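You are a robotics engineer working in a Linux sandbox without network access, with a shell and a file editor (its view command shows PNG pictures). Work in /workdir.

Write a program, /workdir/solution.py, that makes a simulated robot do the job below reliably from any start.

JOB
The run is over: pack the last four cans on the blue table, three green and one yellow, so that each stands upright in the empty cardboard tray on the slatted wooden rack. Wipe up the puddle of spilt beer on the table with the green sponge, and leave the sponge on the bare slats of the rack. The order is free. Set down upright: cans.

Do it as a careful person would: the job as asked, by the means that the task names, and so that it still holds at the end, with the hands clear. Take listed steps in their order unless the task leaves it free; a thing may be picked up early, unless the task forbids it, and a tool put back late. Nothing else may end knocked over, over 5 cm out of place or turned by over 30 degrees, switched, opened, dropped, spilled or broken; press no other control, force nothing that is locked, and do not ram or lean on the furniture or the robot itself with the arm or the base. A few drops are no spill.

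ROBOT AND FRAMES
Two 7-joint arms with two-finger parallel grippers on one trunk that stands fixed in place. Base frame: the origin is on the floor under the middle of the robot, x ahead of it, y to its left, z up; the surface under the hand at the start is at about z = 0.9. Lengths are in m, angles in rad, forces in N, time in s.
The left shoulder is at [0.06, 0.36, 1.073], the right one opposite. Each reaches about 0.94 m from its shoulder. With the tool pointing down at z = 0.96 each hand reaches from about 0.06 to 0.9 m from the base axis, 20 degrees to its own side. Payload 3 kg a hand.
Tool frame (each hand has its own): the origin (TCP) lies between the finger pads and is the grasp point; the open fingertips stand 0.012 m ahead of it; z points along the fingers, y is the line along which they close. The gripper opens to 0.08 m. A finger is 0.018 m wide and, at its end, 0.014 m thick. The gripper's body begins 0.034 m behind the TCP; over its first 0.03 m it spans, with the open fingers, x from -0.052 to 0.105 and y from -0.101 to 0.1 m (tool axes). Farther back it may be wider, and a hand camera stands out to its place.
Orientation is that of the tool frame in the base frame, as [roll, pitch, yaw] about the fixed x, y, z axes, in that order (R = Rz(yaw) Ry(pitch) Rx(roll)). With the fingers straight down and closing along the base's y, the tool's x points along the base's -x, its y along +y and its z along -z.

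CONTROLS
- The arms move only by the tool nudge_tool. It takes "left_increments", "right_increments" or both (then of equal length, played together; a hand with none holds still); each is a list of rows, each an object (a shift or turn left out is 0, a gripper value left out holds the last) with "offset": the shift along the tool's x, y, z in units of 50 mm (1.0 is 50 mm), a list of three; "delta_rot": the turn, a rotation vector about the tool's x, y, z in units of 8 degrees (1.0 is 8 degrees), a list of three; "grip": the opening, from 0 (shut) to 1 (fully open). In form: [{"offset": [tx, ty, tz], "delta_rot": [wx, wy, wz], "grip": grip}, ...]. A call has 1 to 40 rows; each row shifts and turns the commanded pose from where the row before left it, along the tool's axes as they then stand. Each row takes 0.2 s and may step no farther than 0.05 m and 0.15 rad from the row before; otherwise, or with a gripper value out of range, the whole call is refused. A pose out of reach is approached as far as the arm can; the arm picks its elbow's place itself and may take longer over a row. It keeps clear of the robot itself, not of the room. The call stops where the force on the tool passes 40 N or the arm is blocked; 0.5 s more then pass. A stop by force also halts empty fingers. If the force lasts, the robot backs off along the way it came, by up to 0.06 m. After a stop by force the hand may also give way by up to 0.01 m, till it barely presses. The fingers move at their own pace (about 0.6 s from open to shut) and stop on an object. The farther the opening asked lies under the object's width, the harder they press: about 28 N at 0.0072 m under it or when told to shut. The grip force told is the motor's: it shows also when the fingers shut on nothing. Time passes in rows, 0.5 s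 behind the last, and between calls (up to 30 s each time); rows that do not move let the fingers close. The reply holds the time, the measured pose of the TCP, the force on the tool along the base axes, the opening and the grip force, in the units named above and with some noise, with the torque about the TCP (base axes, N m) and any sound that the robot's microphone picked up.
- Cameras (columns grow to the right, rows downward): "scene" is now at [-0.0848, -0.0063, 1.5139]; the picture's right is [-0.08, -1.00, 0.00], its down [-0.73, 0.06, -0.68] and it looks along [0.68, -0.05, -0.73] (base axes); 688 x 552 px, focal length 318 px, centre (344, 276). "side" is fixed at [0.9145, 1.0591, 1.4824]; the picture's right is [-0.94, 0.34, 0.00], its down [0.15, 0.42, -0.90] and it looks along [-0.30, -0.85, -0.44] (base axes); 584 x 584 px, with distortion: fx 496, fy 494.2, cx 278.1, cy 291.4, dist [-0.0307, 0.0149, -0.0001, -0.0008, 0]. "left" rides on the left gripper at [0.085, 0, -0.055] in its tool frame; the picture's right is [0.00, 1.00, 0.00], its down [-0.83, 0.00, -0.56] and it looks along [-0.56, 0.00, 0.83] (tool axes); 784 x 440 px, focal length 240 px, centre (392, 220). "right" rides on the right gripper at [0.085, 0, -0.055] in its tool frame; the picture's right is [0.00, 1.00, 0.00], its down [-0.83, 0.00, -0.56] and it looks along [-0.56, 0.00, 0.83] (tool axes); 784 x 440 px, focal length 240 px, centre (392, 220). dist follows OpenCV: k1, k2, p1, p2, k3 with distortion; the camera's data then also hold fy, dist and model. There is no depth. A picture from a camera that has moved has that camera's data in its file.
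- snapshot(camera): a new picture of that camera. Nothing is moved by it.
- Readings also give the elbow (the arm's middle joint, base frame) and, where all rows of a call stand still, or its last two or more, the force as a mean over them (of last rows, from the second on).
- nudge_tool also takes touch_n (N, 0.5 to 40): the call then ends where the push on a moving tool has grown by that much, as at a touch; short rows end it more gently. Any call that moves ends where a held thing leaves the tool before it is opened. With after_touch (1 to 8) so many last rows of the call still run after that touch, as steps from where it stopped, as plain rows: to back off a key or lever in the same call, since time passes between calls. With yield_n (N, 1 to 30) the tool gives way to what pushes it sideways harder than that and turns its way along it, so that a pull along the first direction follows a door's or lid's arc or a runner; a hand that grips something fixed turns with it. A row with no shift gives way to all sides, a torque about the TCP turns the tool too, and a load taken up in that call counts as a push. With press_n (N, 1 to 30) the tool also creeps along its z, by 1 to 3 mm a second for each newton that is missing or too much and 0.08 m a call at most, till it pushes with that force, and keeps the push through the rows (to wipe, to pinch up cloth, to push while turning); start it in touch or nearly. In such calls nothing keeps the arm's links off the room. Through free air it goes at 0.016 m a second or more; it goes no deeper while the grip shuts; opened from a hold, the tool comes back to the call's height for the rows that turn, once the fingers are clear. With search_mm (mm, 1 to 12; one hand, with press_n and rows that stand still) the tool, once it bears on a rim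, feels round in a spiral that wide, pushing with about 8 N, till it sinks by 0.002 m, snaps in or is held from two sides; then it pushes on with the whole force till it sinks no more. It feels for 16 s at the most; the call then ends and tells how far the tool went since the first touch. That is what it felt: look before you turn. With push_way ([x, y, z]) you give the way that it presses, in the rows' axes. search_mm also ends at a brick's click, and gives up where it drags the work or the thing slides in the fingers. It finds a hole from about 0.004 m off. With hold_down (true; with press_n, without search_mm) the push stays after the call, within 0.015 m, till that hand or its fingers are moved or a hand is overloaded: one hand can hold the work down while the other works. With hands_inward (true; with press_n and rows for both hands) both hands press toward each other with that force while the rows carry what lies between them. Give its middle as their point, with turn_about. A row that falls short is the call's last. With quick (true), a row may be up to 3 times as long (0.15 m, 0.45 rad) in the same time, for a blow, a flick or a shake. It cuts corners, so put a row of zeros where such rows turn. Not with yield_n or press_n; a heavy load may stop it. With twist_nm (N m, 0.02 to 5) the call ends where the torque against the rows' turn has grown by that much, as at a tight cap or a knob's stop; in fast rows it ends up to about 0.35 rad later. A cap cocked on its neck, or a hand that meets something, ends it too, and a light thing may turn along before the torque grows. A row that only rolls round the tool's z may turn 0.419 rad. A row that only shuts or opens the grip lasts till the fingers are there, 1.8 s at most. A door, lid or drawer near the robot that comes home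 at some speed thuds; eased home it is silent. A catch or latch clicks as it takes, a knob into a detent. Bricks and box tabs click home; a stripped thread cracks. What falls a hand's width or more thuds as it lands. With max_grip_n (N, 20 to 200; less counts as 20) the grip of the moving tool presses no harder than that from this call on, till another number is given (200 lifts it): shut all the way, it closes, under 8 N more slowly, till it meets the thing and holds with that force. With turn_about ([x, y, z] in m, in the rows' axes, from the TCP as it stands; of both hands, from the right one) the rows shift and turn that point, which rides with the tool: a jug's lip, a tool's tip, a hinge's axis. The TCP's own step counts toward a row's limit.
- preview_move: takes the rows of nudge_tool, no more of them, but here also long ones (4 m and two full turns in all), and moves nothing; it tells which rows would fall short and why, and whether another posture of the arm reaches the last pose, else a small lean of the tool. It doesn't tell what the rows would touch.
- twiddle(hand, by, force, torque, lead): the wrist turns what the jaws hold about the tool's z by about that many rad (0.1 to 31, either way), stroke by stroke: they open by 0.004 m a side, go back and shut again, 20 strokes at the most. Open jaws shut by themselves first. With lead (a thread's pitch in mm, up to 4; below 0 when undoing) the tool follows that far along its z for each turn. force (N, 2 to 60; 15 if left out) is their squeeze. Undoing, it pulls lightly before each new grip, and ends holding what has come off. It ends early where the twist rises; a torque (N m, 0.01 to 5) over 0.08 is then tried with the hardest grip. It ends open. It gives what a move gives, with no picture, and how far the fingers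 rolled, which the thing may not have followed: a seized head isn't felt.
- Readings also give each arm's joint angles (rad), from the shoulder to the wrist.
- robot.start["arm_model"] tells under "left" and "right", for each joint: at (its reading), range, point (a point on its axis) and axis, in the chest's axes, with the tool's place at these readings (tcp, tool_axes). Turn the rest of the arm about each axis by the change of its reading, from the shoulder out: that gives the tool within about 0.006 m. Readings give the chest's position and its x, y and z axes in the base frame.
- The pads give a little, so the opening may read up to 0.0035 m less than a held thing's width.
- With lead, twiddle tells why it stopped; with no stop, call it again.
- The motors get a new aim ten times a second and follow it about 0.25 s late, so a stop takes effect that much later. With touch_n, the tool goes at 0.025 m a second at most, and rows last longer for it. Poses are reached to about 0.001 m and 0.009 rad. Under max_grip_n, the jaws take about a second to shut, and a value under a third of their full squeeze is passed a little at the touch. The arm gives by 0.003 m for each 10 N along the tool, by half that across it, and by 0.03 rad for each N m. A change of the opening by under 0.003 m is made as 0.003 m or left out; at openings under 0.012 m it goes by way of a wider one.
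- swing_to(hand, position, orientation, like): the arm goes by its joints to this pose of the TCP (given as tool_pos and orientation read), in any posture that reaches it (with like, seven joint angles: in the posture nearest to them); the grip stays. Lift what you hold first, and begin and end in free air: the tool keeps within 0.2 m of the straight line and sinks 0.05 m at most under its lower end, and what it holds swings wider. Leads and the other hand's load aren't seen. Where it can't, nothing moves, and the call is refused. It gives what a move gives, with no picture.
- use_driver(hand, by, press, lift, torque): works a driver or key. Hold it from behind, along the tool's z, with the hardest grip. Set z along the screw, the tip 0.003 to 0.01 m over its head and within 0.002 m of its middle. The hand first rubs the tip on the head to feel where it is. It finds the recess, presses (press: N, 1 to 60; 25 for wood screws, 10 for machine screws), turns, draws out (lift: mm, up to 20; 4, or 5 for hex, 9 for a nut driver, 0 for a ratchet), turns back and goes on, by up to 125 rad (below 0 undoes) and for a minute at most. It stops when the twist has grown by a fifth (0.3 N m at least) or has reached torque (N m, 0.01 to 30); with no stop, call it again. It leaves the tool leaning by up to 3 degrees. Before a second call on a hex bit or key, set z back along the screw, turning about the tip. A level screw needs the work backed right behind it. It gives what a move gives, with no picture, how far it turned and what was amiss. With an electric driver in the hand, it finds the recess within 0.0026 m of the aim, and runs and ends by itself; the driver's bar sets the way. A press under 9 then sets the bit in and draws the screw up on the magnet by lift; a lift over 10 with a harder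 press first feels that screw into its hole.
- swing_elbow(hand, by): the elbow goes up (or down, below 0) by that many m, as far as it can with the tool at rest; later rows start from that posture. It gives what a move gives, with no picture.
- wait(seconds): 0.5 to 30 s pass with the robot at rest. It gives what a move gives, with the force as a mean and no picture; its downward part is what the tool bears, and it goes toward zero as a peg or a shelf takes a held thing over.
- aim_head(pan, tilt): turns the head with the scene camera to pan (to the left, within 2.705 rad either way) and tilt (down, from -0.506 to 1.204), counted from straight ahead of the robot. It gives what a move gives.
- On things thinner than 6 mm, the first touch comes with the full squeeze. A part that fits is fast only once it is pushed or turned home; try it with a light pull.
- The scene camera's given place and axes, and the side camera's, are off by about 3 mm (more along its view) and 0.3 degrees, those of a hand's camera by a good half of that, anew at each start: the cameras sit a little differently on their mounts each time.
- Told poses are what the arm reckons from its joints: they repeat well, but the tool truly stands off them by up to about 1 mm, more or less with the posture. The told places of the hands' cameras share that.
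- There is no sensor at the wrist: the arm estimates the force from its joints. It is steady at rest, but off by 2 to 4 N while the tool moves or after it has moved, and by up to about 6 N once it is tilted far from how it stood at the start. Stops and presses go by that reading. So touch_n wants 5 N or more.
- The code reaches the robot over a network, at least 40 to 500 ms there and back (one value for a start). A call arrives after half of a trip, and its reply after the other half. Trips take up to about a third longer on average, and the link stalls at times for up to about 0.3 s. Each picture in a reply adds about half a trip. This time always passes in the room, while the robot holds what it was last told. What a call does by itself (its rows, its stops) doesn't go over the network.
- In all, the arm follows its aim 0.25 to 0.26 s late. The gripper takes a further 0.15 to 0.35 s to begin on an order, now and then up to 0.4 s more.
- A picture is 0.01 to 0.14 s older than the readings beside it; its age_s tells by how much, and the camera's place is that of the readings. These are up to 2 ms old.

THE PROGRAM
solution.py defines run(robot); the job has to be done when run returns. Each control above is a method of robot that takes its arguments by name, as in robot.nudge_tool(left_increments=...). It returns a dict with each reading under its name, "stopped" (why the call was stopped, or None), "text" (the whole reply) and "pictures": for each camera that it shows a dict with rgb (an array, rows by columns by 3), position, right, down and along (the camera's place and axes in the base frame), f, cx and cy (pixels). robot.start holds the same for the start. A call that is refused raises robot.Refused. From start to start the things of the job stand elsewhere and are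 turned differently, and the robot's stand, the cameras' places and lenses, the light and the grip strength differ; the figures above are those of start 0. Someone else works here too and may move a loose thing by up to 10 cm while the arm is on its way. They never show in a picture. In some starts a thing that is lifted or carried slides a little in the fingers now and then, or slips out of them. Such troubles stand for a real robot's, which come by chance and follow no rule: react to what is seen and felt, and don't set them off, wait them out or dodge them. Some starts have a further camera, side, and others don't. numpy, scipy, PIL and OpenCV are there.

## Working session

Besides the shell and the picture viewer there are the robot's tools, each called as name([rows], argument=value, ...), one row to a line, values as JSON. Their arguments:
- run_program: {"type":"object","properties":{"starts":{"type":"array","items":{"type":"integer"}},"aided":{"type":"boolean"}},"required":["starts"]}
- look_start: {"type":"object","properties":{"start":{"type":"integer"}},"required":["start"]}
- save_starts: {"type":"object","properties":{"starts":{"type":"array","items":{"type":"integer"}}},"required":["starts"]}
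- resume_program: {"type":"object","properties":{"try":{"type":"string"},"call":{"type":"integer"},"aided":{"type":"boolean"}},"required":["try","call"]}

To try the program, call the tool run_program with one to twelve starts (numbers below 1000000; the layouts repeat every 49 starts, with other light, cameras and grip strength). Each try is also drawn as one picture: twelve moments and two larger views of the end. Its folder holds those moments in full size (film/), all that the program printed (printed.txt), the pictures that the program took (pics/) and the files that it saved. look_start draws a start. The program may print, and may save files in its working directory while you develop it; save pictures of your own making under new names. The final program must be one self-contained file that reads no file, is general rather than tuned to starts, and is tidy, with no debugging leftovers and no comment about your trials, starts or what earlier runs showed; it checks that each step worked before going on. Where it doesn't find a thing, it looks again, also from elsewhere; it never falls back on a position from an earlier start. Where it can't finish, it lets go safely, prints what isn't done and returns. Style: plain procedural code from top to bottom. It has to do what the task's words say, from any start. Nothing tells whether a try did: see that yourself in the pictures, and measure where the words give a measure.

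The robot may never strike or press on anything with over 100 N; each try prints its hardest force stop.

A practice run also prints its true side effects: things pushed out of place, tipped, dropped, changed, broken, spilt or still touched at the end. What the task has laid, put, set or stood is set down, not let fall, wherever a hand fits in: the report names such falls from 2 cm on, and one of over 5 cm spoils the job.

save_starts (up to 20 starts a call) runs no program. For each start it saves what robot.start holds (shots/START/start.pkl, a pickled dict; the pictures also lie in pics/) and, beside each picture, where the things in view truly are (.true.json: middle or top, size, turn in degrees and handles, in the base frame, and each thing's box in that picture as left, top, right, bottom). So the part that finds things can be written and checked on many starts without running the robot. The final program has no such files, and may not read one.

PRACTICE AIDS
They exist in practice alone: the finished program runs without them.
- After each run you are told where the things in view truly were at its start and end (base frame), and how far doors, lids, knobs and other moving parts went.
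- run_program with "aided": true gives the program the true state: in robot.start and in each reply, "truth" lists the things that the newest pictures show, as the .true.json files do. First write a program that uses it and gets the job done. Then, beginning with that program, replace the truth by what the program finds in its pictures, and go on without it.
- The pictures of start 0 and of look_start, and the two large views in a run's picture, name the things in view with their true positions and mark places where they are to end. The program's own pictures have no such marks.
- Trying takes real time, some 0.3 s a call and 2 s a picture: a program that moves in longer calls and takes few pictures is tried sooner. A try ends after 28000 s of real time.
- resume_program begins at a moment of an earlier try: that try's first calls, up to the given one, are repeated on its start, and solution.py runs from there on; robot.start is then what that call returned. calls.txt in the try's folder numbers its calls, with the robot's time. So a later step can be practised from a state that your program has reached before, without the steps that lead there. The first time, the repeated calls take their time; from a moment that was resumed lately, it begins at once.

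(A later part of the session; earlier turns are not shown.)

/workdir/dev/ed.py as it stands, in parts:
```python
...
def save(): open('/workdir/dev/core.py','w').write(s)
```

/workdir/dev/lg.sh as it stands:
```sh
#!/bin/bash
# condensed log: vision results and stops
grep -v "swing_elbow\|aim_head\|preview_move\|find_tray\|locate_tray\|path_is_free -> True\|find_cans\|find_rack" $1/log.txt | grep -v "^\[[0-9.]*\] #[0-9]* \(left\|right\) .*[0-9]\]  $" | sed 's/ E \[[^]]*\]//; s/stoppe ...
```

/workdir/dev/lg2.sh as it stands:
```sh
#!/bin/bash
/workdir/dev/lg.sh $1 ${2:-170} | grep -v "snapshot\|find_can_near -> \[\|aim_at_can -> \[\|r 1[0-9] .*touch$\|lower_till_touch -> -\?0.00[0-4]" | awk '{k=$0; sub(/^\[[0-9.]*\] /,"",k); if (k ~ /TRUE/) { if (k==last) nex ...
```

resume_program(try="023_start202", call=83, aided=true)

```text
start 202: the program ran to its end; ended at 491 s after 178 calls; force stops 0; side effects: none; picture: runs/024_start202/film.png
truly, at the start (base frame, m): dark ale can middle [0.39, -0.139, 0.978], turned 15.0 degrees; empty tray top [0.812, -0.071, 0.945], turned -89.0 degrees; dark ale can middle [0.386, -0.229, 0.978], turned 5.0 degrees; dark ale can middle [0.398, -0.3, 0.978], turned 38.0 degrees; pilsner can middle [0.457, 0.243, 0.978], turned -119.0 degrees; sponge middle [0.412, 0.132, 0.916]; slatted rack top [0.88, 0.145, 0.942], turned -90.0 degrees; can tab middle [0.466, 0.238, 1.054], turned to -0.0 degrees (shut 0.0, open 85.0); can tab middle [0.39, -0.306, 1.054], turned to -0.0 degrees (shut 0.0, open 85.0); can tab middle [0.378, -0.221, 1.054], turned to -0.0 degrees (shut 0.0, open 85.0); can tab middle [0.38, -0.144, 1.054], turned to -0.0 degrees (shut 0.0, open 85.0); scale power key middle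 [0.576, -0.195, 0.924], slid to -0.0 (shut 0.0, open 0.002); digital scale middle [0.566, -0.13, 0.917], turned 41.0 degrees; scale zero key middle [0.63, -0.148, 0.924], slid to -0.0 (shut 0.0, open 0.002)
truly, at the end (base frame, m): dark ale can middle [0.733, -0.221, 1.023], turned 16.0 degrees; empty tray top [0.812, -0.071, 0.945], turned -89.0 degrees; dark ale can middle [0.731, -0.035, 1.023], turned 47.0 degrees; dark ale can middle [0.733, -0.123, 1.023], turned 157.0 degrees; pilsner can middle [0.728, 0.072, 1.023], turned 169.0 degrees; sponge middle [0.755, 0.361, 0.958]; slatted rack top [0.88, 0.145, 0.942], turned -90.0 degrees; near outfeed clamp knob middle [0.302, -0.74, 1.007], turned to 0.0 degrees (shut 0.0, open 180.0); far outfeed clamp knob middle [0.498, -0.74, 1.007], turned to 0.0 degrees (shut 0.0, open 180.0); air regulator knob middle [0.439, -0.943, 1.236], turned to 0.0 degrees (shut -135.0, open 135.0)
truly, parts that move: can tab turns from 0 (shut) to 85 (open) degrees: -0 at the start, -0 to -0 on the way, -0 at the end; can tab turns from 0 (shut) to 85 (open) degrees: -0 at the start, -0 to -0 on the way, -0 at the end; can tab turns from 0 (shut) to 85 (open) degrees: -0 at the start, -0 to -0 on the way, -0 at the end; can tab turns from 0 (shut) to 85 (open) degrees: -0 at the start, -0 to -0 on the way, -0 at the end; scale power key slides from 0 (shut) to 2 (open) mm: -0 at the start, -0 to -0 on the way, -0 at the end; scale zero key slides from 0 (shut) to 2 (open) mm: -0 at the start, -0 to -0 on the way, -0 at the end; near outfeed clamp knob turns from 0 (shut) to 180 (open) degrees: 0 at the start, 0 to 0 on the way, 0 at the end; far outfeed clamp knob turns from 0 (shut) to 180 (open) degrees: 0 at the start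, 0 to 0 on the way, 0 at the end
Done: the cans stand in the tray, the table is dry and the sponge lies on the slats.
```

```bash
cd /workdir; python - <<'E'
from PIL import Image
import glob
ims=[]
for s in (200,201,203,204,205,206,207,208,209):
    fs=sorted(glob.glob(f'runs/023_start{s}/film/*.png'))
    for f in (fs[0],fs[-1]):
        im=Image.open(f).convert('RGB'); w,h=im.size
        ims.append(im.crop((int(w*.2),int(h*.2),int(w*.75),int(h*.62))).resize((320,196)))
W=Image.new('RGB',(320*4,196*5))
for i,im in enumerate(ims): W.paste(im,((i%4)*320,(i//4)*196))
W.save('dev/a.png')
E
```

```text
(no output)
```

View /workdir/dev/a.png

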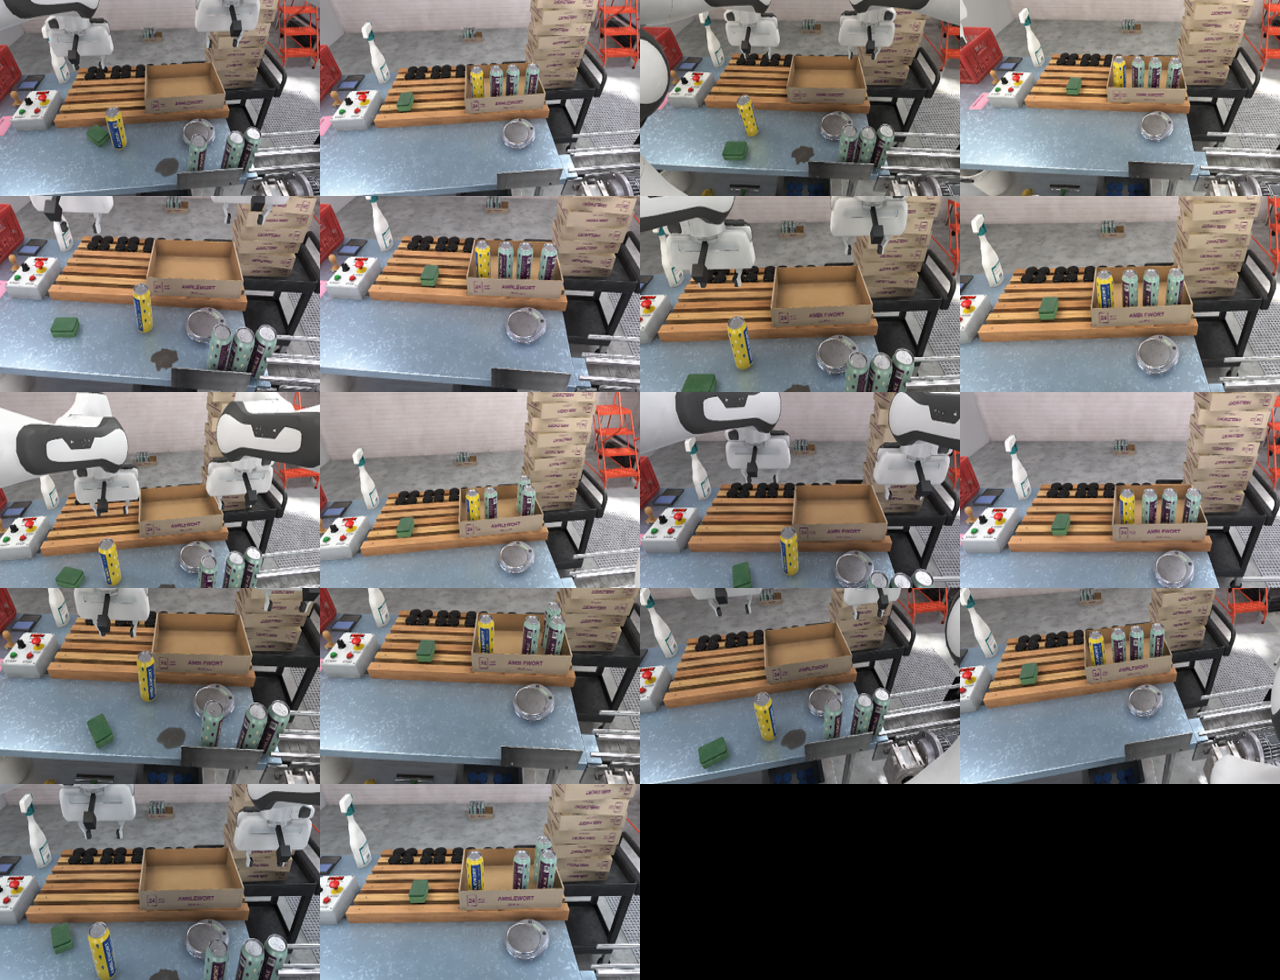

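```bash
cd /workdir; dev/lg2.sh runs/024_start202 150 | head -70; grep "press_n" runs/024_start202/log.txt | sed 's/ E \[[^]]*\]//' | cut -c1-200; cat core.py 2>/dev/null
```

```text
[150.5]    TRUE G [0.398, -0.41, 0.933] tilt 90 dir 1.57
[166.0] find_fallen -> None
[166.0] find_fallen -> None
[166.0] find_fallen -> [0.4007, -0.4025, 1.55]
[166.0] plan_packing -> ()
[166.0] find_clear_place -> (right, left, [0.4644, 0.2846, 1.2251])
[169.3] find_fallen -> [0.3992, -0.4105, -1.575]
[169.3] plan_shift -> ([0.3992, -0.4105, 0.937, 4.7082, 0.0], [0.4644, 0.2846, 0.937, 4.3667, 0.0])
[175.9] #21 right 19 {'touch_n': 8} [0.399, -0.4102, 1.0203] F [-0.9, -1.0, 0.1] w 0.0799 0.0 STOP r 4 (right hand): touch
[177.3] take_fallen -> False
[192.4] draw_fallen -> None
[197.2]    TRUE G [0.401, -0.32, 0.933] tilt 90 dir 1.57
[197.2] find_fallen -> [0.4043, -0.3127, 1.55]
[198.7] find_fallen -> [0.4018, -0.3206, 1.55]
[198.7] plan_shift -> ([0.4018, -0.3206, 0.937, 4.6916, 0.0], [0.4644, 0.2846, 0.937, 4.3667, 0.0])
[205.2] #34 right 18 {'touch_n': 8} [0.4008, -0.3212, 1.0201] F [0.5, -1.5, 1.0] w 0.0799 0.0 STOP r 4 (right hand): touch
[206.5] take_fallen -> False
[221.2] draw_fallen -> None
[226.0]    TRUE G [0.403, -0.245, 0.933] tilt 90 dir 1.57
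[226.0] find_fallen -> [0.4058, -0.2368, 1.525]
[227.2] find_fallen -> [0.4032, -0.2446, 1.525]
[227.2] plan_shift -> ([0.4032, -0.2446, 0.937, 4.6666, 0.0], [0.4644, 0.2846, 0.937, 4.3667, 0.0])
[241.4] take_fallen -> True
[241.4] #50 right 23  [0.4081, -0.2069, 0.9982] F [0.1, -2.3, 0.8] w 0.0104 0.1 STOP r 4 (right hand): the held thing left the tool
[245.0] shift_fallen -> False
[251.7] stand_up -> False
[251.7]    TRUE G [0.474, -0.239, 0.933] tilt 90 dir 4.69
[261.5] find_fallen -> [0.478, -0.2517, -1.575]
[261.5] plan_packing -> ()
[261.5] find_clear_place -> (right, left, [0.4644, 0.2846, 1.2251])
[265.4] find_fallen -> [0.4771, -0.2356, 1.5]
[265.4] plan_shift -> ([0.4771, -0.2356, 0.937, 4.6416, 0.0], [0.4644, 0.2846, 0.937, 7.5083, 0.0])
[280.3] take_fallen -> True
[292.1] #74 right 12 {'touch_n': 5} [0.4685, 0.2856, 0.9424] F [0.4, -3.1, -1.7] w 0.0652 26.3 STOP r 9 (right hand): touch
[294.5] lower_till_touch -> 0.0054
[295.9] shift_fallen -> True
[306.9]    TRUE G [0.471, 0.291, 0.933] tilt 90 dir 1.22
[306.9] find_fallen -> [0.469, 0.2893, 1.225]
[309.5] end_detail -> 0.0264
[317.8] end_detail -> 0.0007
[319.4] points_with_foot -> False
[325.4] find_fallen -> [0.4672, 0.29, 1.2]
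[325.4] plan_shift -> ([0.4672, 0.29, 0.937, 4.3416, 0.0], [0.4644, 0.2846, 0.937, 1.2251, 0.0])
[343.1] take_fallen -> True
[349.8] #97 left 10 {'touch_n': 5} [0.4645, 0.2848, 0.9367] F [-1.8, -0.9, -2.6] w 0.0652 29.3 STOP r 9 (left hand): touch
[353.4] shift_fallen -> True
[356.4]    TRUE G [0.467, 0.282, 0.933] tilt 90 dir 4.38
[356.4] find_fallen -> [0.4677, 0.2734, 1.225]
[369.5] #107 left 6 {'touch_n': 5} [0.5078, 0.3821, 1.0376] F [-2.2, 0.6, -5.5] w 0.0653 28.3 STOP r 3 (left hand): touch
[372.0] tip_up -> None
[376.6] stand_up -> True
[386.5] plan_packing -> ()
[386.5] plan_hand_over -> (left, [0.4989, 0.3742, 1.057], 0.0000, ([0.5129, -0.0018, 1.091, 0.4189, 0.0], [0.5129, -0.0018, 1.091, 0.4189, 0.0], [0.51
[410.5] carry_can -> True
[416.4] plan_packing -> ((right, [0.5145, -0.004, 1.057], (-0.0780, -0.0430), 0.0000))
[445.0] carry_can -> True
[448.9] find_puddle -> (<994 pts [0.42  0.025]>, <1313 pts [0.425 0.023]>)
[448.9] find_sponge -> [0.4088, 0.1278, 3.0618, 0.9]
[463.6] pick_sponge -> [0.4096, 0.1319, 3.0607, 0.9]
[490.4] find_sponge -> [0.7449, 0.3532, 0.0, 0.942]
[490.4] beer_is_gone -> True
[187.4] #26 right 22 {'press_n': 12, 'touch_n': 25} [0.4012, -0.305, 0.9773] F [-0.2, -4.5, 13.4] w 0.0799 0.1  
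[216.8] #39 right 19 {'press_n': 12, 'touch_n': 25} [0.4033, -0.2275, 0.9772] F [0.0, -3.4, 11.7] w 0.0799 0.1  
[468.9] #168 left 21 {'press_n': 5} [0.4102, 0.0967, 0.9188] F [-0.7, -2.1, 5.6] w 0.0277 12.9  
```

resume_program(try="020_start120", call=108, aided=true)

```text
start 120: the program ran to its end; ended at 604 s after 174 calls; force stops 2, the hardest at 40 N; side effects: none; picture: runs/025_start120/film.png
truly, at the start (base frame, m): dark ale can middle [0.379, -0.037, 0.978], turned -148.0 degrees; empty tray top [0.812, -0.021, 0.945], turned -89.0 degrees; dark ale can middle [0.386, -0.179, 0.978], turned 5.0 degrees; dark ale can middle [0.398, -0.25, 0.978], turned 38.0 degrees; pilsner can middle [0.528, 0.132, 0.978], turned 143.0 degrees; sponge middle [0.397, 0.299, 0.916]; slatted rack top [0.88, 0.195, 0.942], turned -90.0 degrees; can tab middle [0.522, 0.123, 1.054], turned to -0.0 degrees (shut 0.0, open 85.0); can tab middle [0.39, -0.256, 1.054], turned to -0.0 degrees (shut 0.0, open 85.0); can tab middle [0.378, -0.171, 1.054], turned to -0.0 degrees (shut 0.0, open 85.0); can tab middle [0.387, -0.03, 1.054], turned to -0.0 degrees (shut 0.0, open 85.0); scale power key middle [0.576, -0.146, 0.924], slid to -0.0 (shut 0.0, open 0.002); scale zero key middle [0.63, -0.098, 0.924], slid to -0.0 (shut 0.0, open 0.002); digital scale middle [0.566, -0.08, 0.917], turned 41.0 degrees; empty tray middle [0.812, -0.021, 0.979], turned -89.0 degrees
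truly, at the end (base frame, m): dark ale can middle [0.729, 0.118, 1.023], turned -145.0 degrees; empty tray top [0.83, -0.026, 0.945], turned -89.0 degrees; dark ale can middle [0.83, -0.165, 1.023], turned 70.0 degrees; dark ale can middle [0.736, -0.168, 1.023], turned 45.0 degrees; pilsner can middle [0.752, -0.053, 1.023], turned 28.0 degrees; sponge middle [0.759, 0.361, 0.958]; slatted rack top [0.88, 0.195, 0.942], turned -90.0 degrees; near outfeed clamp knob middle [0.302, -0.69, 1.007], turned to 0.0 degrees (shut 0.0, open 180.0); far outfeed clamp knob middle [0.498, -0.69, 1.007], turned to 0.0 degrees (shut 0.0, open 180.0); air regulator knob middle [0.439, -0.894, 1.236], turned to 0.0 degrees (shut -135.0, open 135.0)
truly, parts that move: can tab turns from 0 (shut) to 85 (open) degrees: -0 at the start, -0 to -0 on the way, -0 at the end; can tab turns from 0 (shut) to 85 (open) degrees: -0 at the start, -0 to -0 on the way, -0 at the end; can tab turns from 0 (shut) to 85 (open) degrees: -0 at the start, -0 to -0 on the way, -0 at the end; can tab turns from 0 (shut) to 85 (open) degrees: -0 at the start, -0 to -0 on the way, -0 at the end; scale power key slides from 0 (shut) to 2 (open) mm: -0 at the start, -0 to -0 on the way, -0 at the end; scale zero key slides from 0 (shut) to 2 (open) mm: -0 at the start, -0 to -0 on the way, -0 at the end; near outfeed clamp knob turns from 0 (shut) to 180 (open) degrees: 0 at the start, 0 to 0 on the way, 0 at the end; far outfeed clamp knob turns from 0 (shut) to 180 (open) degrees: 0 at the start, 0 to 0 on the way, 0 at the end
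Done: the cans stand in the tray, the table is dry and the sponge lies on the slats.
```

```bash
cd /workdir; dev/lg2.sh runs/025_start120 170 | head -50; grep "press_n" runs/025_start120/log.txt | sed 's/ E \[[^]]*\]//' | cut -c1-200
```

```text
[216.7]    TRUE Y [0.617, 0.018, 0.946] tilt 79 dir -1.45
[234.8] find_fallen -> [0.6336, 0.0087, -1.05]
[234.8] plan_packing -> ()
[234.8] find_clear_place -> (left, left, [0.4845, 0.4616, 1.6409])
[239.9] find_fallen -> [0.6164, 0.0184, -1.3]
[239.9] plan_shift -> None
[244.0] #18 left 9 {'touch_n': 8} [0.6165, 0.0186, 1.0029] F [1.1, 0.5, 2.1] w 0.08 0.1 STOP r 9 (left hand): touch
[246.7] lower_till_touch -> 0.0259
[251.3] draw_fallen -> None
[256.6]    TRUE Y [0.61, 0.065, 0.933] tilt 90 dir -1.26
[256.6] find_fallen -> [0.6093, 0.0663, -1.25]
[258.4] find_fallen -> [0.6103, 0.0624, -1.25]
[258.4] plan_shift -> None
[272.8] draw_fallen -> None
[278.1]    TRUE Y [0.605, 0.084, 0.933] tilt 90 dir -1.27
[278.1] find_fallen -> [0.6062, 0.0842, -1.275]
[278.1] plan_shift -> None
[287.6] #35 left 17 {'press_n': 12, 'touch_n': 25} [0.5895, 0.1398, 0.9774] F [-0.5, 0.0, 2.1] w 0.08 0.0 STOP r 14 (left hand): the force on the tool passed its limit at
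[291.2] draw_fallen -> None
[296.5]    TRUE Y [0.599, 0.111, 0.933] tilt 90 dir -1.27
[296.5] find_fallen -> [0.5988, 0.1112, -1.25]
[298.1] find_fallen -> [0.5992, 0.1092, -1.25]
[298.1] plan_shift -> None
[298.1] shift_fallen -> False
[304.8] stand_up -> False
[315.8] find_fallen -> [0.6001, 0.1019, -1.225]
[315.8] plan_packing -> ()
[315.8] find_clear_place -> (left, left, [0.4845, 0.4616, 1.6409])
[321.3] find_fallen -> [0.5998, 0.1102, -1.25]
[321.3] plan_shift -> None
[331.9] #56 left 17 {'press_n': 12, 'touch_n': 25} [0.5825, 0.1644, 0.9778] F [-0.5, -0.5, 1.0] w 0.08 0.0 STOP r 14 (left hand): the force on the tool passed its limit a
[335.5] draw_fallen -> None
[340.8]    TRUE Y [0.592, 0.139, 0.933] tilt 90 dir -1.26
[340.8] find_fallen -> [0.5936, 0.1397, -1.25]
[342.4] find_fallen -> [0.5923, 0.1375, -1.25]
[342.4] plan_shift -> None
[356.6] draw_fallen -> None
[361.8]    TRUE Y [0.579, 0.186, 0.933] tilt 90 dir -1.26
[361.8] find_fallen -> [0.5794, 0.1837, -1.225]
[363.6] find_fallen -> [0.5794, 0.1837, -1.25]
[363.6] plan_shift -> None
[376.9] draw_fallen -> None
[382.3]    TRUE Y [0.569, 0.225, 0.933] tilt 90 dir -1.24
[382.3] find_fallen -> [0.5694, 0.2268, -1.225]
[383.9] find_fallen -> [0.5703, 0.2232, -1.25]
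[383.9] plan_shift -> ([0.5703, 0.2232, 0.937, 1.8916, 0.0], [0.4845, 0.4616, 0.937, 4.7825, 0.0])
[398.6] take_fallen -> True
[412.7] shift_fallen -> True
[420.5]    TRUE Y [0.484, 0.461, 0.933] tilt 90 dir 1.64
[420.5] find_fallen -> [0.4882, 0.4638, -1.45]
[246.7] #19 left 19 {'press_n': 12, 'touch_n': 25} [0.6011, 0.109, 0.9789] F [0.1, -3.8, 12.4] w 0.08 0.5  
[268.2] #28 left 19 {'press_n': 12, 'touch_n': 25} [0.5861, 0.1459, 0.9786] F [0.0, -4.0, 12.1] w 0.08 0.1  
[287.6] #35 left 17 {'press_n': 12, 'touch_n': 25} [0.5895, 0.1398, 0.9774] F [-0.5, 0.0, 2.1] w 0.08 0.0 STOP stopped in row 14 (left hand): the force on the tool passed its limit at 40 N (the readin
[331.9] #56 left 17 {'press_n': 12, 'touch_n': 25} [0.5825, 0.1644, 0.9778] F [-0.5, -0.5, 1.0] w 0.08 0.0 STOP stopped in row 14 (left hand): the force on the tool passed its limit at 40 N (the readi
[352.5] #65 left 16 {'press_n': 12, 'touch_n': 25} [0.5695, 0.208, 0.9775] F [-1.1, -3.5, 10.5] w 0.0798 0.0  
[373.5] #74 left 13 {'press_n': 12, 'touch_n': 25} [0.5607, 0.2455, 0.9773] F [1.7, -2.6, 9.8] w 0.08 0.2  
[580.5] #164 left 21 {'press_n': 5} [0.4156, 0.1486, 0.9193] F [0.7, -1.7, 5.1] w 0.0262 15.6  
```

```bash
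cd /workdir/dev; grep -n "snapshot left" ../runs/025_start120/log.txt | head -12; ls ../runs/025_start120/pics | grep left.png | tr '\n' ' '; cat data.py | head -50; sed -n '/^\[278\./,/^\[292\./p' ../runs/025_start120/log.txt | sed 's/ E \[[^]]*\]//' | cut -c1-400
```

```text
3:[216.7] #2 snapshot left
30:[239.9] #16 snapshot left
41:[256.6] #22 snapshot left
45:[258.4] #24 snapshot left
57:[278.1] #31 snapshot left
69:[296.5] #38 snapshot left
73:[298.1] #40 snapshot left
101:[321.3] #52 snapshot left
113:[340.8] #59 snapshot left
117:[342.4] #61 snapshot left
129:[361.8] #68 snapshot left
133:[363.6] #70 snapshot left
138_left.png 152_left.png 159_left.png 161_left.png 169_left.png 177_left.png 180_left.png 192_left.png 200_left.png 202_left.png 210_left.png 212_left.png 220_left.png 222_left.png 236_left.png 238_left.png 241_left.png 245_left.png 259_left.png 277_left.png 279_left.png 304_left.png from util import *
def all_pics(cams=('scene','left','right'), starts=True, runs='/workdir/runs/008_*'):
    """yields (tag, cam, picture, cans[(x,y,top,name)], sponge|None, tr, now)"""
    if starts:
        for s in range(49):
            st,tr=load(s)
            for cam in cams:
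                cans=[(*c,1.057,n) for c,n in zip(tr['cans'],tr['names'])]
                p={k:(np.array(v) if isinstance(v,list) else v) for k,v in st['pictures'][cam].items()}
                yield f's{s}',cam,p,cans,tr['sponge'],tr,None
    for d in sorted(glob.glob(runs)):
        s=int(d.split('start')[-1]); _,tr=load(s%49)
        for cam,f,r in runpics(d):
            if cam not in cams: continue
            cans=[(*t['centre'][:2],t['foot_top_z'][1],t['name']) for t in r['truth'] if t['name'].endswith(' can')]
            sp=[t for t in r['truth'] if t['name']=='sponge']
            yield f[14:-4].replace('/pics',''),cam,readpic(f),cans,(sp[0] if sp else None),tr,r['now']
import functools
@functools.lru_cache(None)
def cast_of(tag,cam):
    import core as vision
    f=f'/workdir/shots/{tag[1:]}/pics/000_{cam}.png' if tag[0]=='s' else f"/workdir/runs/{tag.split('/')[0]}/pics/000_{cam}.png"
    return vision.colour_cast(readpic(f))
def view_of(tag,cam,p):
    import core as vision
    return vision.make_view(p,cast_of(tag.split('/')[0],cam))
[278.1] #31 snapshot left
[278.1]    TRUE pilsner can [0.605, 0.084, 0.933] tilt 90 dir -1.27
[278.1] find_fallen -> [0.6062, 0.0842, -1.275]
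[278.1] plan_shift -> None
[278.1] #32 left 15  [0.607, 0.0846, 1.0369] F [-0.8, -1.1, 0.4] w 0.08 0.0  
[282.5] #33 left 8 {'touch_n': 8} [0.6063, 0.0843, 0.9973] F [-0.2, -1.1, 0.5] w 0.08 0.0  
[284.9] #34 left 12 {'touch_n': 5} [0.6063, 0.0842, 0.9774] F [-0.3, -0.6, 0.3] w 0.08 0.0 STOP stopped in row 10 (left hand): the force on the tool changed by as much as was asked; the commanded pose now lies on the row's line, as far along as the tool got 
[287.6] lower_till_touch -> 0.0004
[287.6] #35 left 17 {'press_n': 12, 'touch_n': 25} [0.5895, 0.1398, 0.9774] F [-0.5, 0.0, 2.1] w 0.08 0.0 STOP stopped in row 14 (left hand): the force on the tool passed its limit at 40 N (the readings are from after the stop); the commanded pose is now the measured one 
[291.2] draw_fallen -> None
[291.2] #36 left 6  [0.5904, 0.14, 1.1506] F [0.1, 0.6, 0.6] w 0.08 0.0  
[293.3] #37 left 12  [0.6065, 0.0843, 1.1488] F [-0.3, -1.0, 1.1] w 0.08 0.1  
[296.5] #38 snapshot left
[296.5]    TRUE pilsner can [0.599, 0.111, 0.933] tilt 90 dir -1.27
[296.5] find_fallen -> [0.5988, 0.1112, -1.25]
[296.5] #39 left 1  [0.5985, 0.1108, 1.1495] F [-0.5, -0.7, 0.1] w 0.08 0.1  
[298.1] #40 snapshot left
[298.1]    TRUE pilsner can [0.599, 0.111, 0.933] tilt 90 dir -1.27
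[298.1] find_fallen -> [0.5992, 0.1092, -1.25]
[298.1] plan_shift -> None
[298.1] shift_fallen -> False
[298.1] #41 left 1  [0.5983, 0.1111, 1.1705] F [0.2, -0.8, 0.9] w 0.08 0.0  
[299.7] #42 left 12  [0.3751, 0.5351, 1.299] F [-0.5, -0.2, -0.2] w 0.08 0.1  
[303.7] #43 swing_elbow ([-0.051, 0.3612, 1.3801], [-0.051, -0.3569, 1.3801], None)
[304.8] stand_up -> False
[304.8] #44 snapshot scene
[304.8]    TRUE pilsner can [0.599, 0.111, 0.933] tilt 90 dir -1.27
[304.8] find_tray -> [0.8235, -0.0393, 0.04]
[304.8] #45 right 15  [0.6941, -0.0934, 1.3014] F [-1.3, -0.6, -1.2] w 0.0798 0.0  
[310.3] #46 snapshot right
[310.3]    TRUE pilsner can [0.599, 0.111, 0.933] tilt 90 dir -1.27
[310.3] #47 right 15  [0.3769, -0.5287, 1.2984] F [-0.6, -0.5, -2.6] w 0.0798 0.1  
[314.7] #48 swing_elbow ([-0.05, 0.361, 1.3797], [-0.0509, -0.3622, 1.3799], None)
[315.8] find_tray -> [0.8294, -0.0091, 0.03]
[315.8] locate_tray -> [0.8294, -0.0091, 0.03]
[315.8] #49 snapshot scene
[315.8]    TRUE pilsner can [0.599, 0.111, 0.933] tilt 90 dir -1.27
[315.8] find_cans -> ([0.735, -0.1738, 1.102], [0.829, -0.1696, 1.102], [0.7209, 0.11, 1.102])
[315.8] find_fallen -> [0.6001, 0.1019, -1.225]
[315.8] plan_packing -> ()
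[315.8] #50 snapshot scene
[315.8]    TRUE pilsner can [0.599, 0.111, 0.933] tilt 90 dir -1.27
[315.8] find_clear_place -> (left, left, [0.4845, 0.4616, 1.6409])
[315.8] #51 left 12  [0.5967, 0.103, 1.1498] F [0.4, -0.8, 1.2] w 0.08 0.1  
[321.3] #52 snapshot left
[321.3]    TRUE pilsner can [0.599, 0.111, 0.933] tilt 90 dir -1.27
[321.3] find_fallen -> [0.5998, 0.1102, -1.25]
[321.3] plan_shift -> None
[321.3] #53 left 15  [0.6004, 0.109, 1.0364] F [-0.8, -0.6, 0.8] w 0.08 0.0  
[326.5] #54 left 8 {'touch_n': 8} [0.5997, 0.1103, 0.997] F [-0.6, -1.2, 1.2] w 0.08 0.0  
[328.9] #55 left 12 {'touch_n': 5} [0.5993, 0.1103, 0.9775] F [-0.3, 0.0, 0.3] w 0.08 0.1 STOP stopped in row 11 (left hand): the force on the tool changed by as much as was asked; the commanded pose now lies on the row's line, as far along as the tool got 
[331.9] lower_till_touch -> 0.0005
[331.9] #56 left 17 {'press_n': 12, 'touch_n': 25} [0.5825, 0.1644, 0.9778] F [-0.5, -0.5, 1.0] w 0.08 0.0 STOP stopped in row 14 (left hand): the force on the tool passed its limit at 40 N (the readings are from after the stop); the commanded pose is now the measured one 
[335.5] draw_fallen -> None
[335.5] #57 left 6  [0.5826, 0.1647, 1.1498] F [0.2, -0.8, 0.6] w 0.08 0.0  
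[337.5] #58 left 12  [0.5997, 0.1096, 1.15] F [-1.3, 0.4, -0.2] w 0.08 0.0  
[340.8] #59 snapshot left
[340.8]    TRUE pilsner can [0.592, 0.139, 0.933] tilt 90 dir -1.26
[340.8] find_fallen -> [0.5936, 0.1397, -1.25]
[340.8] #60 left 1  [0.5929, 0.1391, 1.1489] F [0.9, -0.7, 0.8] w 0.08 0.1  
[342.4] #61 snapshot left
[342.4]    TRUE pilsner can [0.592, 0.139, 0.933] tilt 90 dir -1.26
[342.4] find_fallen -> [0.5923, 0.1375, -1.25]
[342.4] plan_shift -> None
[342.4] #62 left 15  [0.5931, 0.1383, 1.0378] F [-0.2, -0.5, 1.1] w 0.08 0.0  
[346.8] #63 left 9 {'touch_n': 8} [0.5916, 0.1377, 0.9969] F [0.3, -0.8, 1.7] w 0.08 0.0  
[349.4] #64 left 12 {'touch_n': 5} [0.5925, 0.1371, 0.9775] F [-0.8, -0.7, -0.1] w 0.08 0.0 STOP stopped in row 12 (left hand): the force on the tool changed by as much as was asked; the commanded pose now lies on the row's line, as far along as the tool got 
[352.5] lower_till_touch -> 0.0005
[352.5] #65 left 16 {'press_n': 12, 'touch_n': 25} [0.5695, 0.208, 0.9775] F [-1.1, -3.5, 10.5] w 0.0798 0.0  
[356.6] draw_fallen -> None
[356.6] #66 left 6  [0.5687, 0.2096, 1.1441] F [0.0, 0.1, 0.2] w 0.08 0.1  
[358.6] #67 left 12  [0.5927, 0.137, 1.1507] F [0.2, -0.1, 0.3] w 0.08 0.1  
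[361.8] #68 snapshot left
[361.8]    TRUE pilsner can [0.579, 0.186, 0.933] tilt 90 dir -1.26
[361.8] find_fallen -> [0.5794, 0.1837, -1.225]
[361.8] #69 left 2  [0.5795, 0.1841, 1.1492] F [0.1, -1.1, 0.4] w 0.08 0.1  
[363.6] #70 snapshot left
[363.6]    TRUE pilsner can [0.579, 0.186, 0.933] tilt 90 dir -1.26
[363.6] find_fallen -> [0.5794, 0.1837, -1.25]
[363.6] plan_shift -> None
[363.6] #71 left 15  [0.5787, 0.1836, 1.0382] F [-1.8, -0.7, 1.3] w 0.08 0.0  
[368.0] #72 left 9 {'touch_n': 8} [0.5798, 0.1843, 0.9957] F [-0.4, 0.0, 0.4] w 0.08 0.0  
[370.6] #73 left 11 {'touch_n': 5} [0.5785, 0.1838, 0.9776] F [-0.5, -0.7, 0.8] w 0.08 0.0 STOP stopped in row 10 (left hand): the force on the tool changed by as much as was asked; the commanded pose now lies on the row's line, as far along as the tool got 
[373.5] lower_till_touch -> 0.0006
[373.5] #74 left 13 {'press_n': 12, 'touch_n': 25} [0.5607, 0.2455, 0.9773] F [1.7, -2.6, 9.8] w 0.08 0.2  
[376.9] draw_fallen -> None
[376.9] #75 left 6  [0.5601, 0.2461, 1.1447] F [-0.2, -1.0, 0.7] w 0.08 0.3  
[379.1] #76 left 12  [0.5799, 0.1841, 1.1503] F [0.2, 0.9, 1.6] w 0.08 0.0  
[382.3] #77 snapshot left
[382.3]    TRUE pilsner can [0.569, 0.225, 0.933] tilt 90 dir -1.24
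[382.3] find_fallen -> [0.5694, 0.2268, -1.225]
[382.3] #78 left 1  [0.5689, 0.2259, 1.15] F [-0.4, -2.2, 0.8] w 0.08 0.0  
[383.9] #79 snapshot left
[383.9]    TRUE pilsner can [0.569, 0.225, 0.933] tilt 90 dir -1.24
[383.9] find_fallen -> [0.5703, 0.2232, -1.25]
[383.9] plan_shift -> ([0.5703, 0.2232, 0.937, 1.8916, 0.0], [0.4845, 0.4616, 0.937, 4.7825, 0.0])
[383.9] #80 left 1  [0.5704, 0.2238, 1.1499] F [0.7, -0.6, 0.5] w 0.08 0.1  
[385.5] #81 left 7 {'touch_n': 8} [0.571, 0.2235, 1.0262] F [-0.6, -0.6, 0.6] w 0.08 0.1  
[391.2] #82 left 18 {'touch_n': 8} [0.571, 0.2236, 0.9361] F [0.4, -0.1, -0.3] w 0.08 0.0  
[395.7] #83 left 1  [0.5709, 0.2236, 0.9362] F [0.4, -0.1, -0.3] w 0.0651 21.8  
[397.1] #84 left 1  [0.5709, 0.2236, 0.9362] F [0.4, -0.2, -0.3] w 0.0651 36.1  
[398.6] take_fallen -> True
[398.6] #85 left 33  [0.4838, 0.4622, 0.9968] F [-0.1, -0.3, -4.5] w 0.0651 35.8  
[406.1] #86 left 8 {'touch_n': 8} [0.4841, 0.4626, 0.956] F [0.0, -1.3, -3.6] w 0.0651 36.0  
[408.5] #87 left 11 {'touch_n': 5} [0.4839, 0.4621, 0.9361] F [0.7, -1.4, -1.9] w 0.0651 35.7 STOP stopped in row 11 (left hand): the force on the tool changed by as much as was asked; the commanded pose now lies on the row's line, as far along as the tool got 
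[411.4] lower_till_touch -> -0.0009
[411.4] #88 left 1  [0.4839, 0.4621, 0.9362] F [0.6, -1.2, 0.9] w 0.08 0.1  
[412.7] shift_fallen -> True
[412.7] #89 left 8  [0.4842, 0.4619, 1.1496] F [-0.5, -0.4, -0.1] w 0.08 0.0  
[415.1] #90 left 23  [0.4845, 0.4621, 1.1494] F [0.0, -1.3, 0.7] w 0.08 0.1  
[420.5] #91 snapshot left
[420.5]    TRUE pilsner can [0.484, 0.461, 0.933] tilt 90 dir 1.64
[420.5] find_fallen -> [0.4882, 0.4638, -1.45]
[420.5] #92 left 5  [0.4797, 0.5233, 1.0001] F [-1.0, -1.1, 1.4] w 0.08 0.0  
[422.9] #93 snapshot left
[422.9]    TRUE pilsner can [0.484, 0.461, 0.933] tilt 90 dir 1.64
[422.9] end_detail -> 0.0050
[422.9] #94 left 4  [0.4802, 0.5235, 1.12] F [0.8, -1.3, 1.8] w 0.08 0.0  
[425.2] #95 left 26  [0.4954, 0.4035, 1.0004] F [-0.5, -0.1, 0.8] w 0.08 0.0  
[431.2] #96 snapshot left
[431.2]    TRUE pilsner can [0.484, 0.461, 0.933] tilt 90 dir 1.64
[431.2] end_detail -> 0.0002
[431.2] #97 left 4  [0.4954, 0.4044, 1.1199] F [-1.2, -1.1, 0.5] w 0.08 0.1  
[433.4] points_with_foot -> False
[433.4] #98 left 2  [0.4955, 0.4045, 1.1501] F [-0.7, -0.9, 1.6] w 0.08 0.1  
[434.6] #99 left 23  [0.4884, 0.4635, 1.1494] F [0.6, -1.7, 1.2] w 0.08 0.1  
[440.0] #100 snapshot left
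[440.0]    TRUE pilsner can [0.484, 0.461, 0.933] tilt 90 dir 1.64
[440.0] find_fallen -> [0.4902, 0.464, -1.45]
[440.0] plan_shift -> ([0.4902, 0.464, 0.937, 1.6916, 0.0], [0.4845, 0.4616, 0.937, 4.7825, 0.0])
[440.0] #101 left 1  [0.4897, 0.464, 1.1499] F [-0.3, -0.8, -0.1] w 0.08 0.1  
[441.6] #102 left 7 {'touch_n': 8} [0.4902, 0.4643, 1.0272] F [-0.9, -1.1, 1.5] w 0.08 0.0  
[447.4] #103 left 19 {'touch_n': 8} [0.4905, 0.4645, 0.9379] F [0.2, -1.4, 1.4] w 0.08 0.1  
[452.0] #104 left 1  [0.4904, 0.4645, 0.938] F [-0.9, -0.6, 0.6] w 0.0654 21.5  
[454.1] #105 left 1  [0.4904, 0.4645, 0.9379] F [-0.9, -0.6, 0.6] w 0.0653 36.0  
[455.6] take_fallen -> True
[455.6] #106 left 25  [0.4846, 0.4623, 0.9531] F [0.0, -0.8, -5.1] w 0.0653 34.8  
[461.4] #107 left 1 {'touch_n': 8} [0.4845, 0.462, 0.953] F [0.5, -1.1, -5.1] w 0.0653 35.0  
[462.5] #108 left 10 {'touch_n': 5} [0.4851, 0.4625, 0.9376] F [-0.1, -0.8, -3.2] w 0.0653 35.1 STOP stopped in row 8 (left hand): the force on the tool changed by as much as was asked; the commanded pose now lies on the row's line, as far along as the tool got 
[465.0] lower_till_touch -> 0.0006
[465.0] #109 left 1  [0.4853, 0.4625, 0.9379] F [-0.1, -0.1, 1.6] w 0.08 0.1  
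[466.2] shift_fallen -> True
[466.2] #110 left 8  [0.4855, 0.4609, 1.1504] F [0.7, -0.2, 0.3] w 0.08 0.0  
[468.6] #111 left 23  [0.4843, 0.4622, 1.1498] F [0.6, 0.3, -0.4] w 0.08 0.1  
[474.1] #112 snapshot left
[474.1]    TRUE pilsner can [0.486, 0.466, 0.933] tilt 90 dir -1.5
[474.1] find_fallen -> [0.4862, 0.4658, -1.5]
[474.1] #113 preview_move every row is in reach
[474.1] path_is_free -> True
[474.1] #114 left 8  [0.49, 0.4113, 0.9972] F [0.7, -1.3, -0.1] w 0.08 0.0  
[477.5] #115 left 13 {'touch_n': 8} [0.4903, 0.4108, 0.9371] F [-0.7, -1.1, -0.2] w 0.08 0.1  
[480.9] #116 left 1  [0.4905, 0.4107, 0.9371] F [-0.2, -1.2, 0.3] w 0.0651 36.2  
[482.8] #117 left 25  [0.478, 0.5808, 1.0411] F [-3.6, -3.0, 20.5] w 0.0653 36.2  
[488.6] #118 left 7 {'touch_n': 5} [0.4783, 0.5813, 1.0409] F [0.8, -1.2, -1.3] w 0.0653 35.6 STOP stopped in row 2 (left hand): the force on the tool changed by as much as was asked; the commanded pose now lies on the row's line, as far along as the tool got 
[490.0] #119 left 1  [0.4782, 0.5805, 1.0408] F [-0.3, -1.5, 0.0] w 0.08 0.1  
[491.4] tip_up -> None
[491.4] #120 left 5  [0.4774, 0.5801, 1.1705] F [-0.1, -0.5, 0.3] w 0.08 0.0  
[493.2] #121 left 7  [0.3738, 0.5362, 1.2985] F [0.4, 0.0, 1.1] w 0.08 0.0  
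[496.2] #122 swing_elbow ([-0.062, 0.391, 1.3741], [-0.051, -0.3631, 1.3799], None)
[497.4] stand_up -> True
[497.4] #123 snapshot scene
[497.4] find_tray -> [0.8234, -0.0393, 0.03]
[497.4] #124 right 15  [0.6928, -0.094, 1.2998] F [-0.3, -1.4, -1.0] w 0.0798 0.1  
[503.7] #125 snapshot right
[503.7] #126 right 15  [0.3785, -0.5297, 1.3003] F [1.4, 0.3, 1.5] w 0.0798 0.1  
[508.1] #127 swing_elbow ([-0.0619, 0.392, 1.374], [-0.0511, -0.3658, 1.38], None)
[509.2] find_tray -> [0.8305, -0.0091, 0.03]
[509.2] locate_tray -> [0.8305, -0.0091, 0.03]
[509.2] #128 snapshot scene
[509.2] find_cans -> ([0.4787, 0.5571, 1.057], [0.7358, -0.1736, 1.102], [0.8303, -0.1682, 1.102], [0.7201, 0.1098, 1.102])
[509.2] plan_packing -> ((left, [0.4787, 0.5571, 1.057], (-0.0780, -0.0430), 0.4400))
[509.2] #129 left 4  [0.4782, 0.5574, 1.1648] F [-0.8, -0.6, -0.7] w 0.08 0.1  
[511.6] #130 snapshot left
[511.6] find_can_near -> [0.4797, 0.5676, 1.057]
[511.6] #131 left 2  [0.4796, 0.5678, 1.0947] F [-0.7, -0.3, -0.7] w 0.08 0.0  
[513.4] #132 snapshot left
[513.4] find_can_near -> [0.4797, 0.5671, 1.057]
[513.4] aim_at_can -> [0.4797, 0.5671, 1.0345, 1.3963, 0.44]
[513.4] #133 preview_move every row is in reach
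[513.4] path_is_free -> True
[513.4] #134 left 1  [0.4807, 0.5666, 1.0896] F [-0.7, -0.7, 0.5] w 0.08 0.0  
[515.3] #135 left 12 {'touch_n': 8} [0.4791, 0.5675, 1.0333] F [-0.2, -0.3, 0.3] w 0.08 0.1  
[518.5] #136 left 1  [0.4791, 0.5675, 1.0336] F [-0.1, -0.3, 0.6] w 0.0655 36.2  
[520.6] #137 left 28  [0.6399, -0.0583, 1.1793] F [0.1, -0.8, -4.9] w 0.0655 36.0  
[527.1] #138 left 4  [0.7537, -0.0548, 1.1809] F [-0.9, -0.2, -3.4] w 0.0655 35.9  
[528.7] #139 left 17 {'touch_n': 8} [0.7535, -0.0553, 1.1012] F [0.1, -0.3, -4.3] w 0.0655 35.9  
[533.7] #140 left 12 {'touch_n': 5} [0.7536, -0.0539, 1.0786] F [0.0, -1.7, -1.5] w 0.0655 36.2 STOP stopped in row 12 (left hand): the force on the tool changed by as much as was asked; the commanded pose now lies on the row's line, as far along as the tool got 
[536.9] lower_till_touch -> -0.0009
[536.9] #141 left 1  [0.7536, -0.0539, 1.0789] F [0.1, -0.8, 0.9] w 0.0796 0.1  
[538.1] #142 left 8  [0.6415, -0.0585, 1.2189] F [0.3, -0.3, 1.1] w 0.0796 0.1  
[540.5] carry_can -> True
[540.5] #143 left 16  [0.3721, 0.5365, 1.3012] F [0.4, -1.8, 1.2] w 0.0796 0.0  
[544.5] #144 swing_elbow ([-0.0511, 0.3601, 1.38], [-0.0511, -0.3658, 1.38], None)
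[545.9] #145 snapshot scene
[545.9] find_tray -> [0.8234, -0.0393, 0.03]
[545.9] #146 snapshot scene
[545.9] find_tray -> [0.8235, -0.0393, 0.04]
[545.9] #147 right 15  [0.6943, -0.0922, 1.2995] F [-1.8, -0.5, -1.3] w 0.0798 0.1  
[552.1] #148 snapshot right
[552.1] #149 right 15  [0.3782, -0.5285, 1.2982] F [-2.3, -1.1, -0.6] w 0.0798 0.1  
[557.2] #150 swing_elbow ([-0.0511, 0.3601, 1.38], [-0.053, -0.3681, 1.379], None)
[558.4] find_tray -> [0.8294, -0.0091, 0.03]
[558.4] locate_tray -> [0.8294, -0.0091, 0.03]
[558.4] #151 snapshot scene
[558.4] find_cans -> ([0.735, -0.1738, 1.102], [0.7485, -0.0577, 1.102], [0.7209, 0.11, 1.102], [0.8276, -0.1696, 1.102])
[558.4] #152 snapshot scene
[558.4] find_puddle -> (<976 pts [0.419 0.078]>, <1334 pts [0.422 0.083]>)
[558.4] #153 snapshot scene
[558.4] find_sponge -> [0.3925, 0.2891, 0.5071, 0.9]
[558.4] #154 snapshot scene
[558.4] find_rack_spot -> [0.7594, 0.3609, 0.963, 0.03, 0.0]
[558.4] #155 left 12  [0.3932, 0.2899, 1.0006] F [0.6, 0.2, 0.0] w 0.0796 0.0  
[564.2] #156 snapshot left
[564.2] #157 left 1  [0.3988, 0.3001, 0.981] F [-0.8, -0.4, 1.1] w 0.0796 0.0  
[565.8] #158 left 13 {'touch_n': 8} [0.3975, 0.2995, 0.9212] F [0.4, -0.1, 0.6] w 0.0796 0.1  
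[569.2] #159 left 1  [0.3976, 0.2996, 0.9215] F [0.3, 0.5, 0.8] w 0.0262 15.5  
[572.0] #160 left 4  [0.3986, 0.2993, 1.0204] F [0.6, -0.4, -0.3] w 0.0271 13.8  
[573.6] pick_sponge -> [0.3984, 0.2993, 0.4993, 0.9]
[573.6] #161 left 6  [0.435, 0.1489, 0.9518] F [-0.7, -1.0, 1.0] w 0.0271 13.6  
[575.8] #162 left 3 {'touch_n': 8} [0.4366, 0.1497, 0.9401] F [1.0, -0.4, 0.3] w 0.0271 14.3  
[577.2] #163 left 13 {'touch_n': 5} [0.4375, 0.1489, 0.9201] F [0.4, -0.2, 2.8] w 0.0262 15.3 STOP stopped in row 12 (left hand): the force on the tool changed by as much as was asked; the commanded pose now lies on the row's line, as far along as the tool got 
[580.5] lower_till_touch -> -0.0009
[580.5] #164 left 21 {'press_n': 5} [0.4156, 0.1486, 0.9193] F [0.7, -1.7, 5.1] w 0.0262 15.6  
[585.5] #165 left 4  [0.4158, 0.1499, 1.0191] F [0.1, -1.4, 0.3] w 0.0262 14.4  
[587.1] #166 left 10  [0.7601, 0.3606, 0.9995] F [0.6, -2.0, 0.3] w 0.0262 14.9  
[589.9] #167 left 4 {'touch_n': 8} [0.7599, 0.3606, 0.9825] F [0.8, 0.9, 0.7] w 0.0262 14.8  
[591.6] #168 left 13 {'touch_n': 5} [0.7596, 0.3606, 0.9624] F [-0.1, -0.2, 2.1] w 0.0262 15.1 STOP stopped in row 11 (left hand): the force on the tool changed by as much as was asked; the commanded pose now lies on the row's line, as far along as the tool got 
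[594.7] lower_till_touch -> -0.0006
[594.7] #169 left 1  [0.7597, 0.3606, 0.9616] F [0.3, -0.1, 0.2] w 0.0798 0.1  
[596.3] #170 left 7  [0.7593, 0.361, 1.1696] F [-0.4, -1.2, 0.7] w 0.0798 0.0  
[598.5] #171 left 12  [0.3748, 0.5377, 1.3019] F [0.3, -1.0, 0.4] w 0.0798 0.1  
[601.8] #172 swing_elbow ([-0.051, 0.371, 1.3801], [-0.0531, -0.3681, 1.3791], None)
[602.9] #173 snapshot scene
[602.9] find_sponge -> [0.7447, 0.3476, 3.1416, 0.942]
[602.9] #174 snapshot scene
[602.9] beer_is_gone -> True
```

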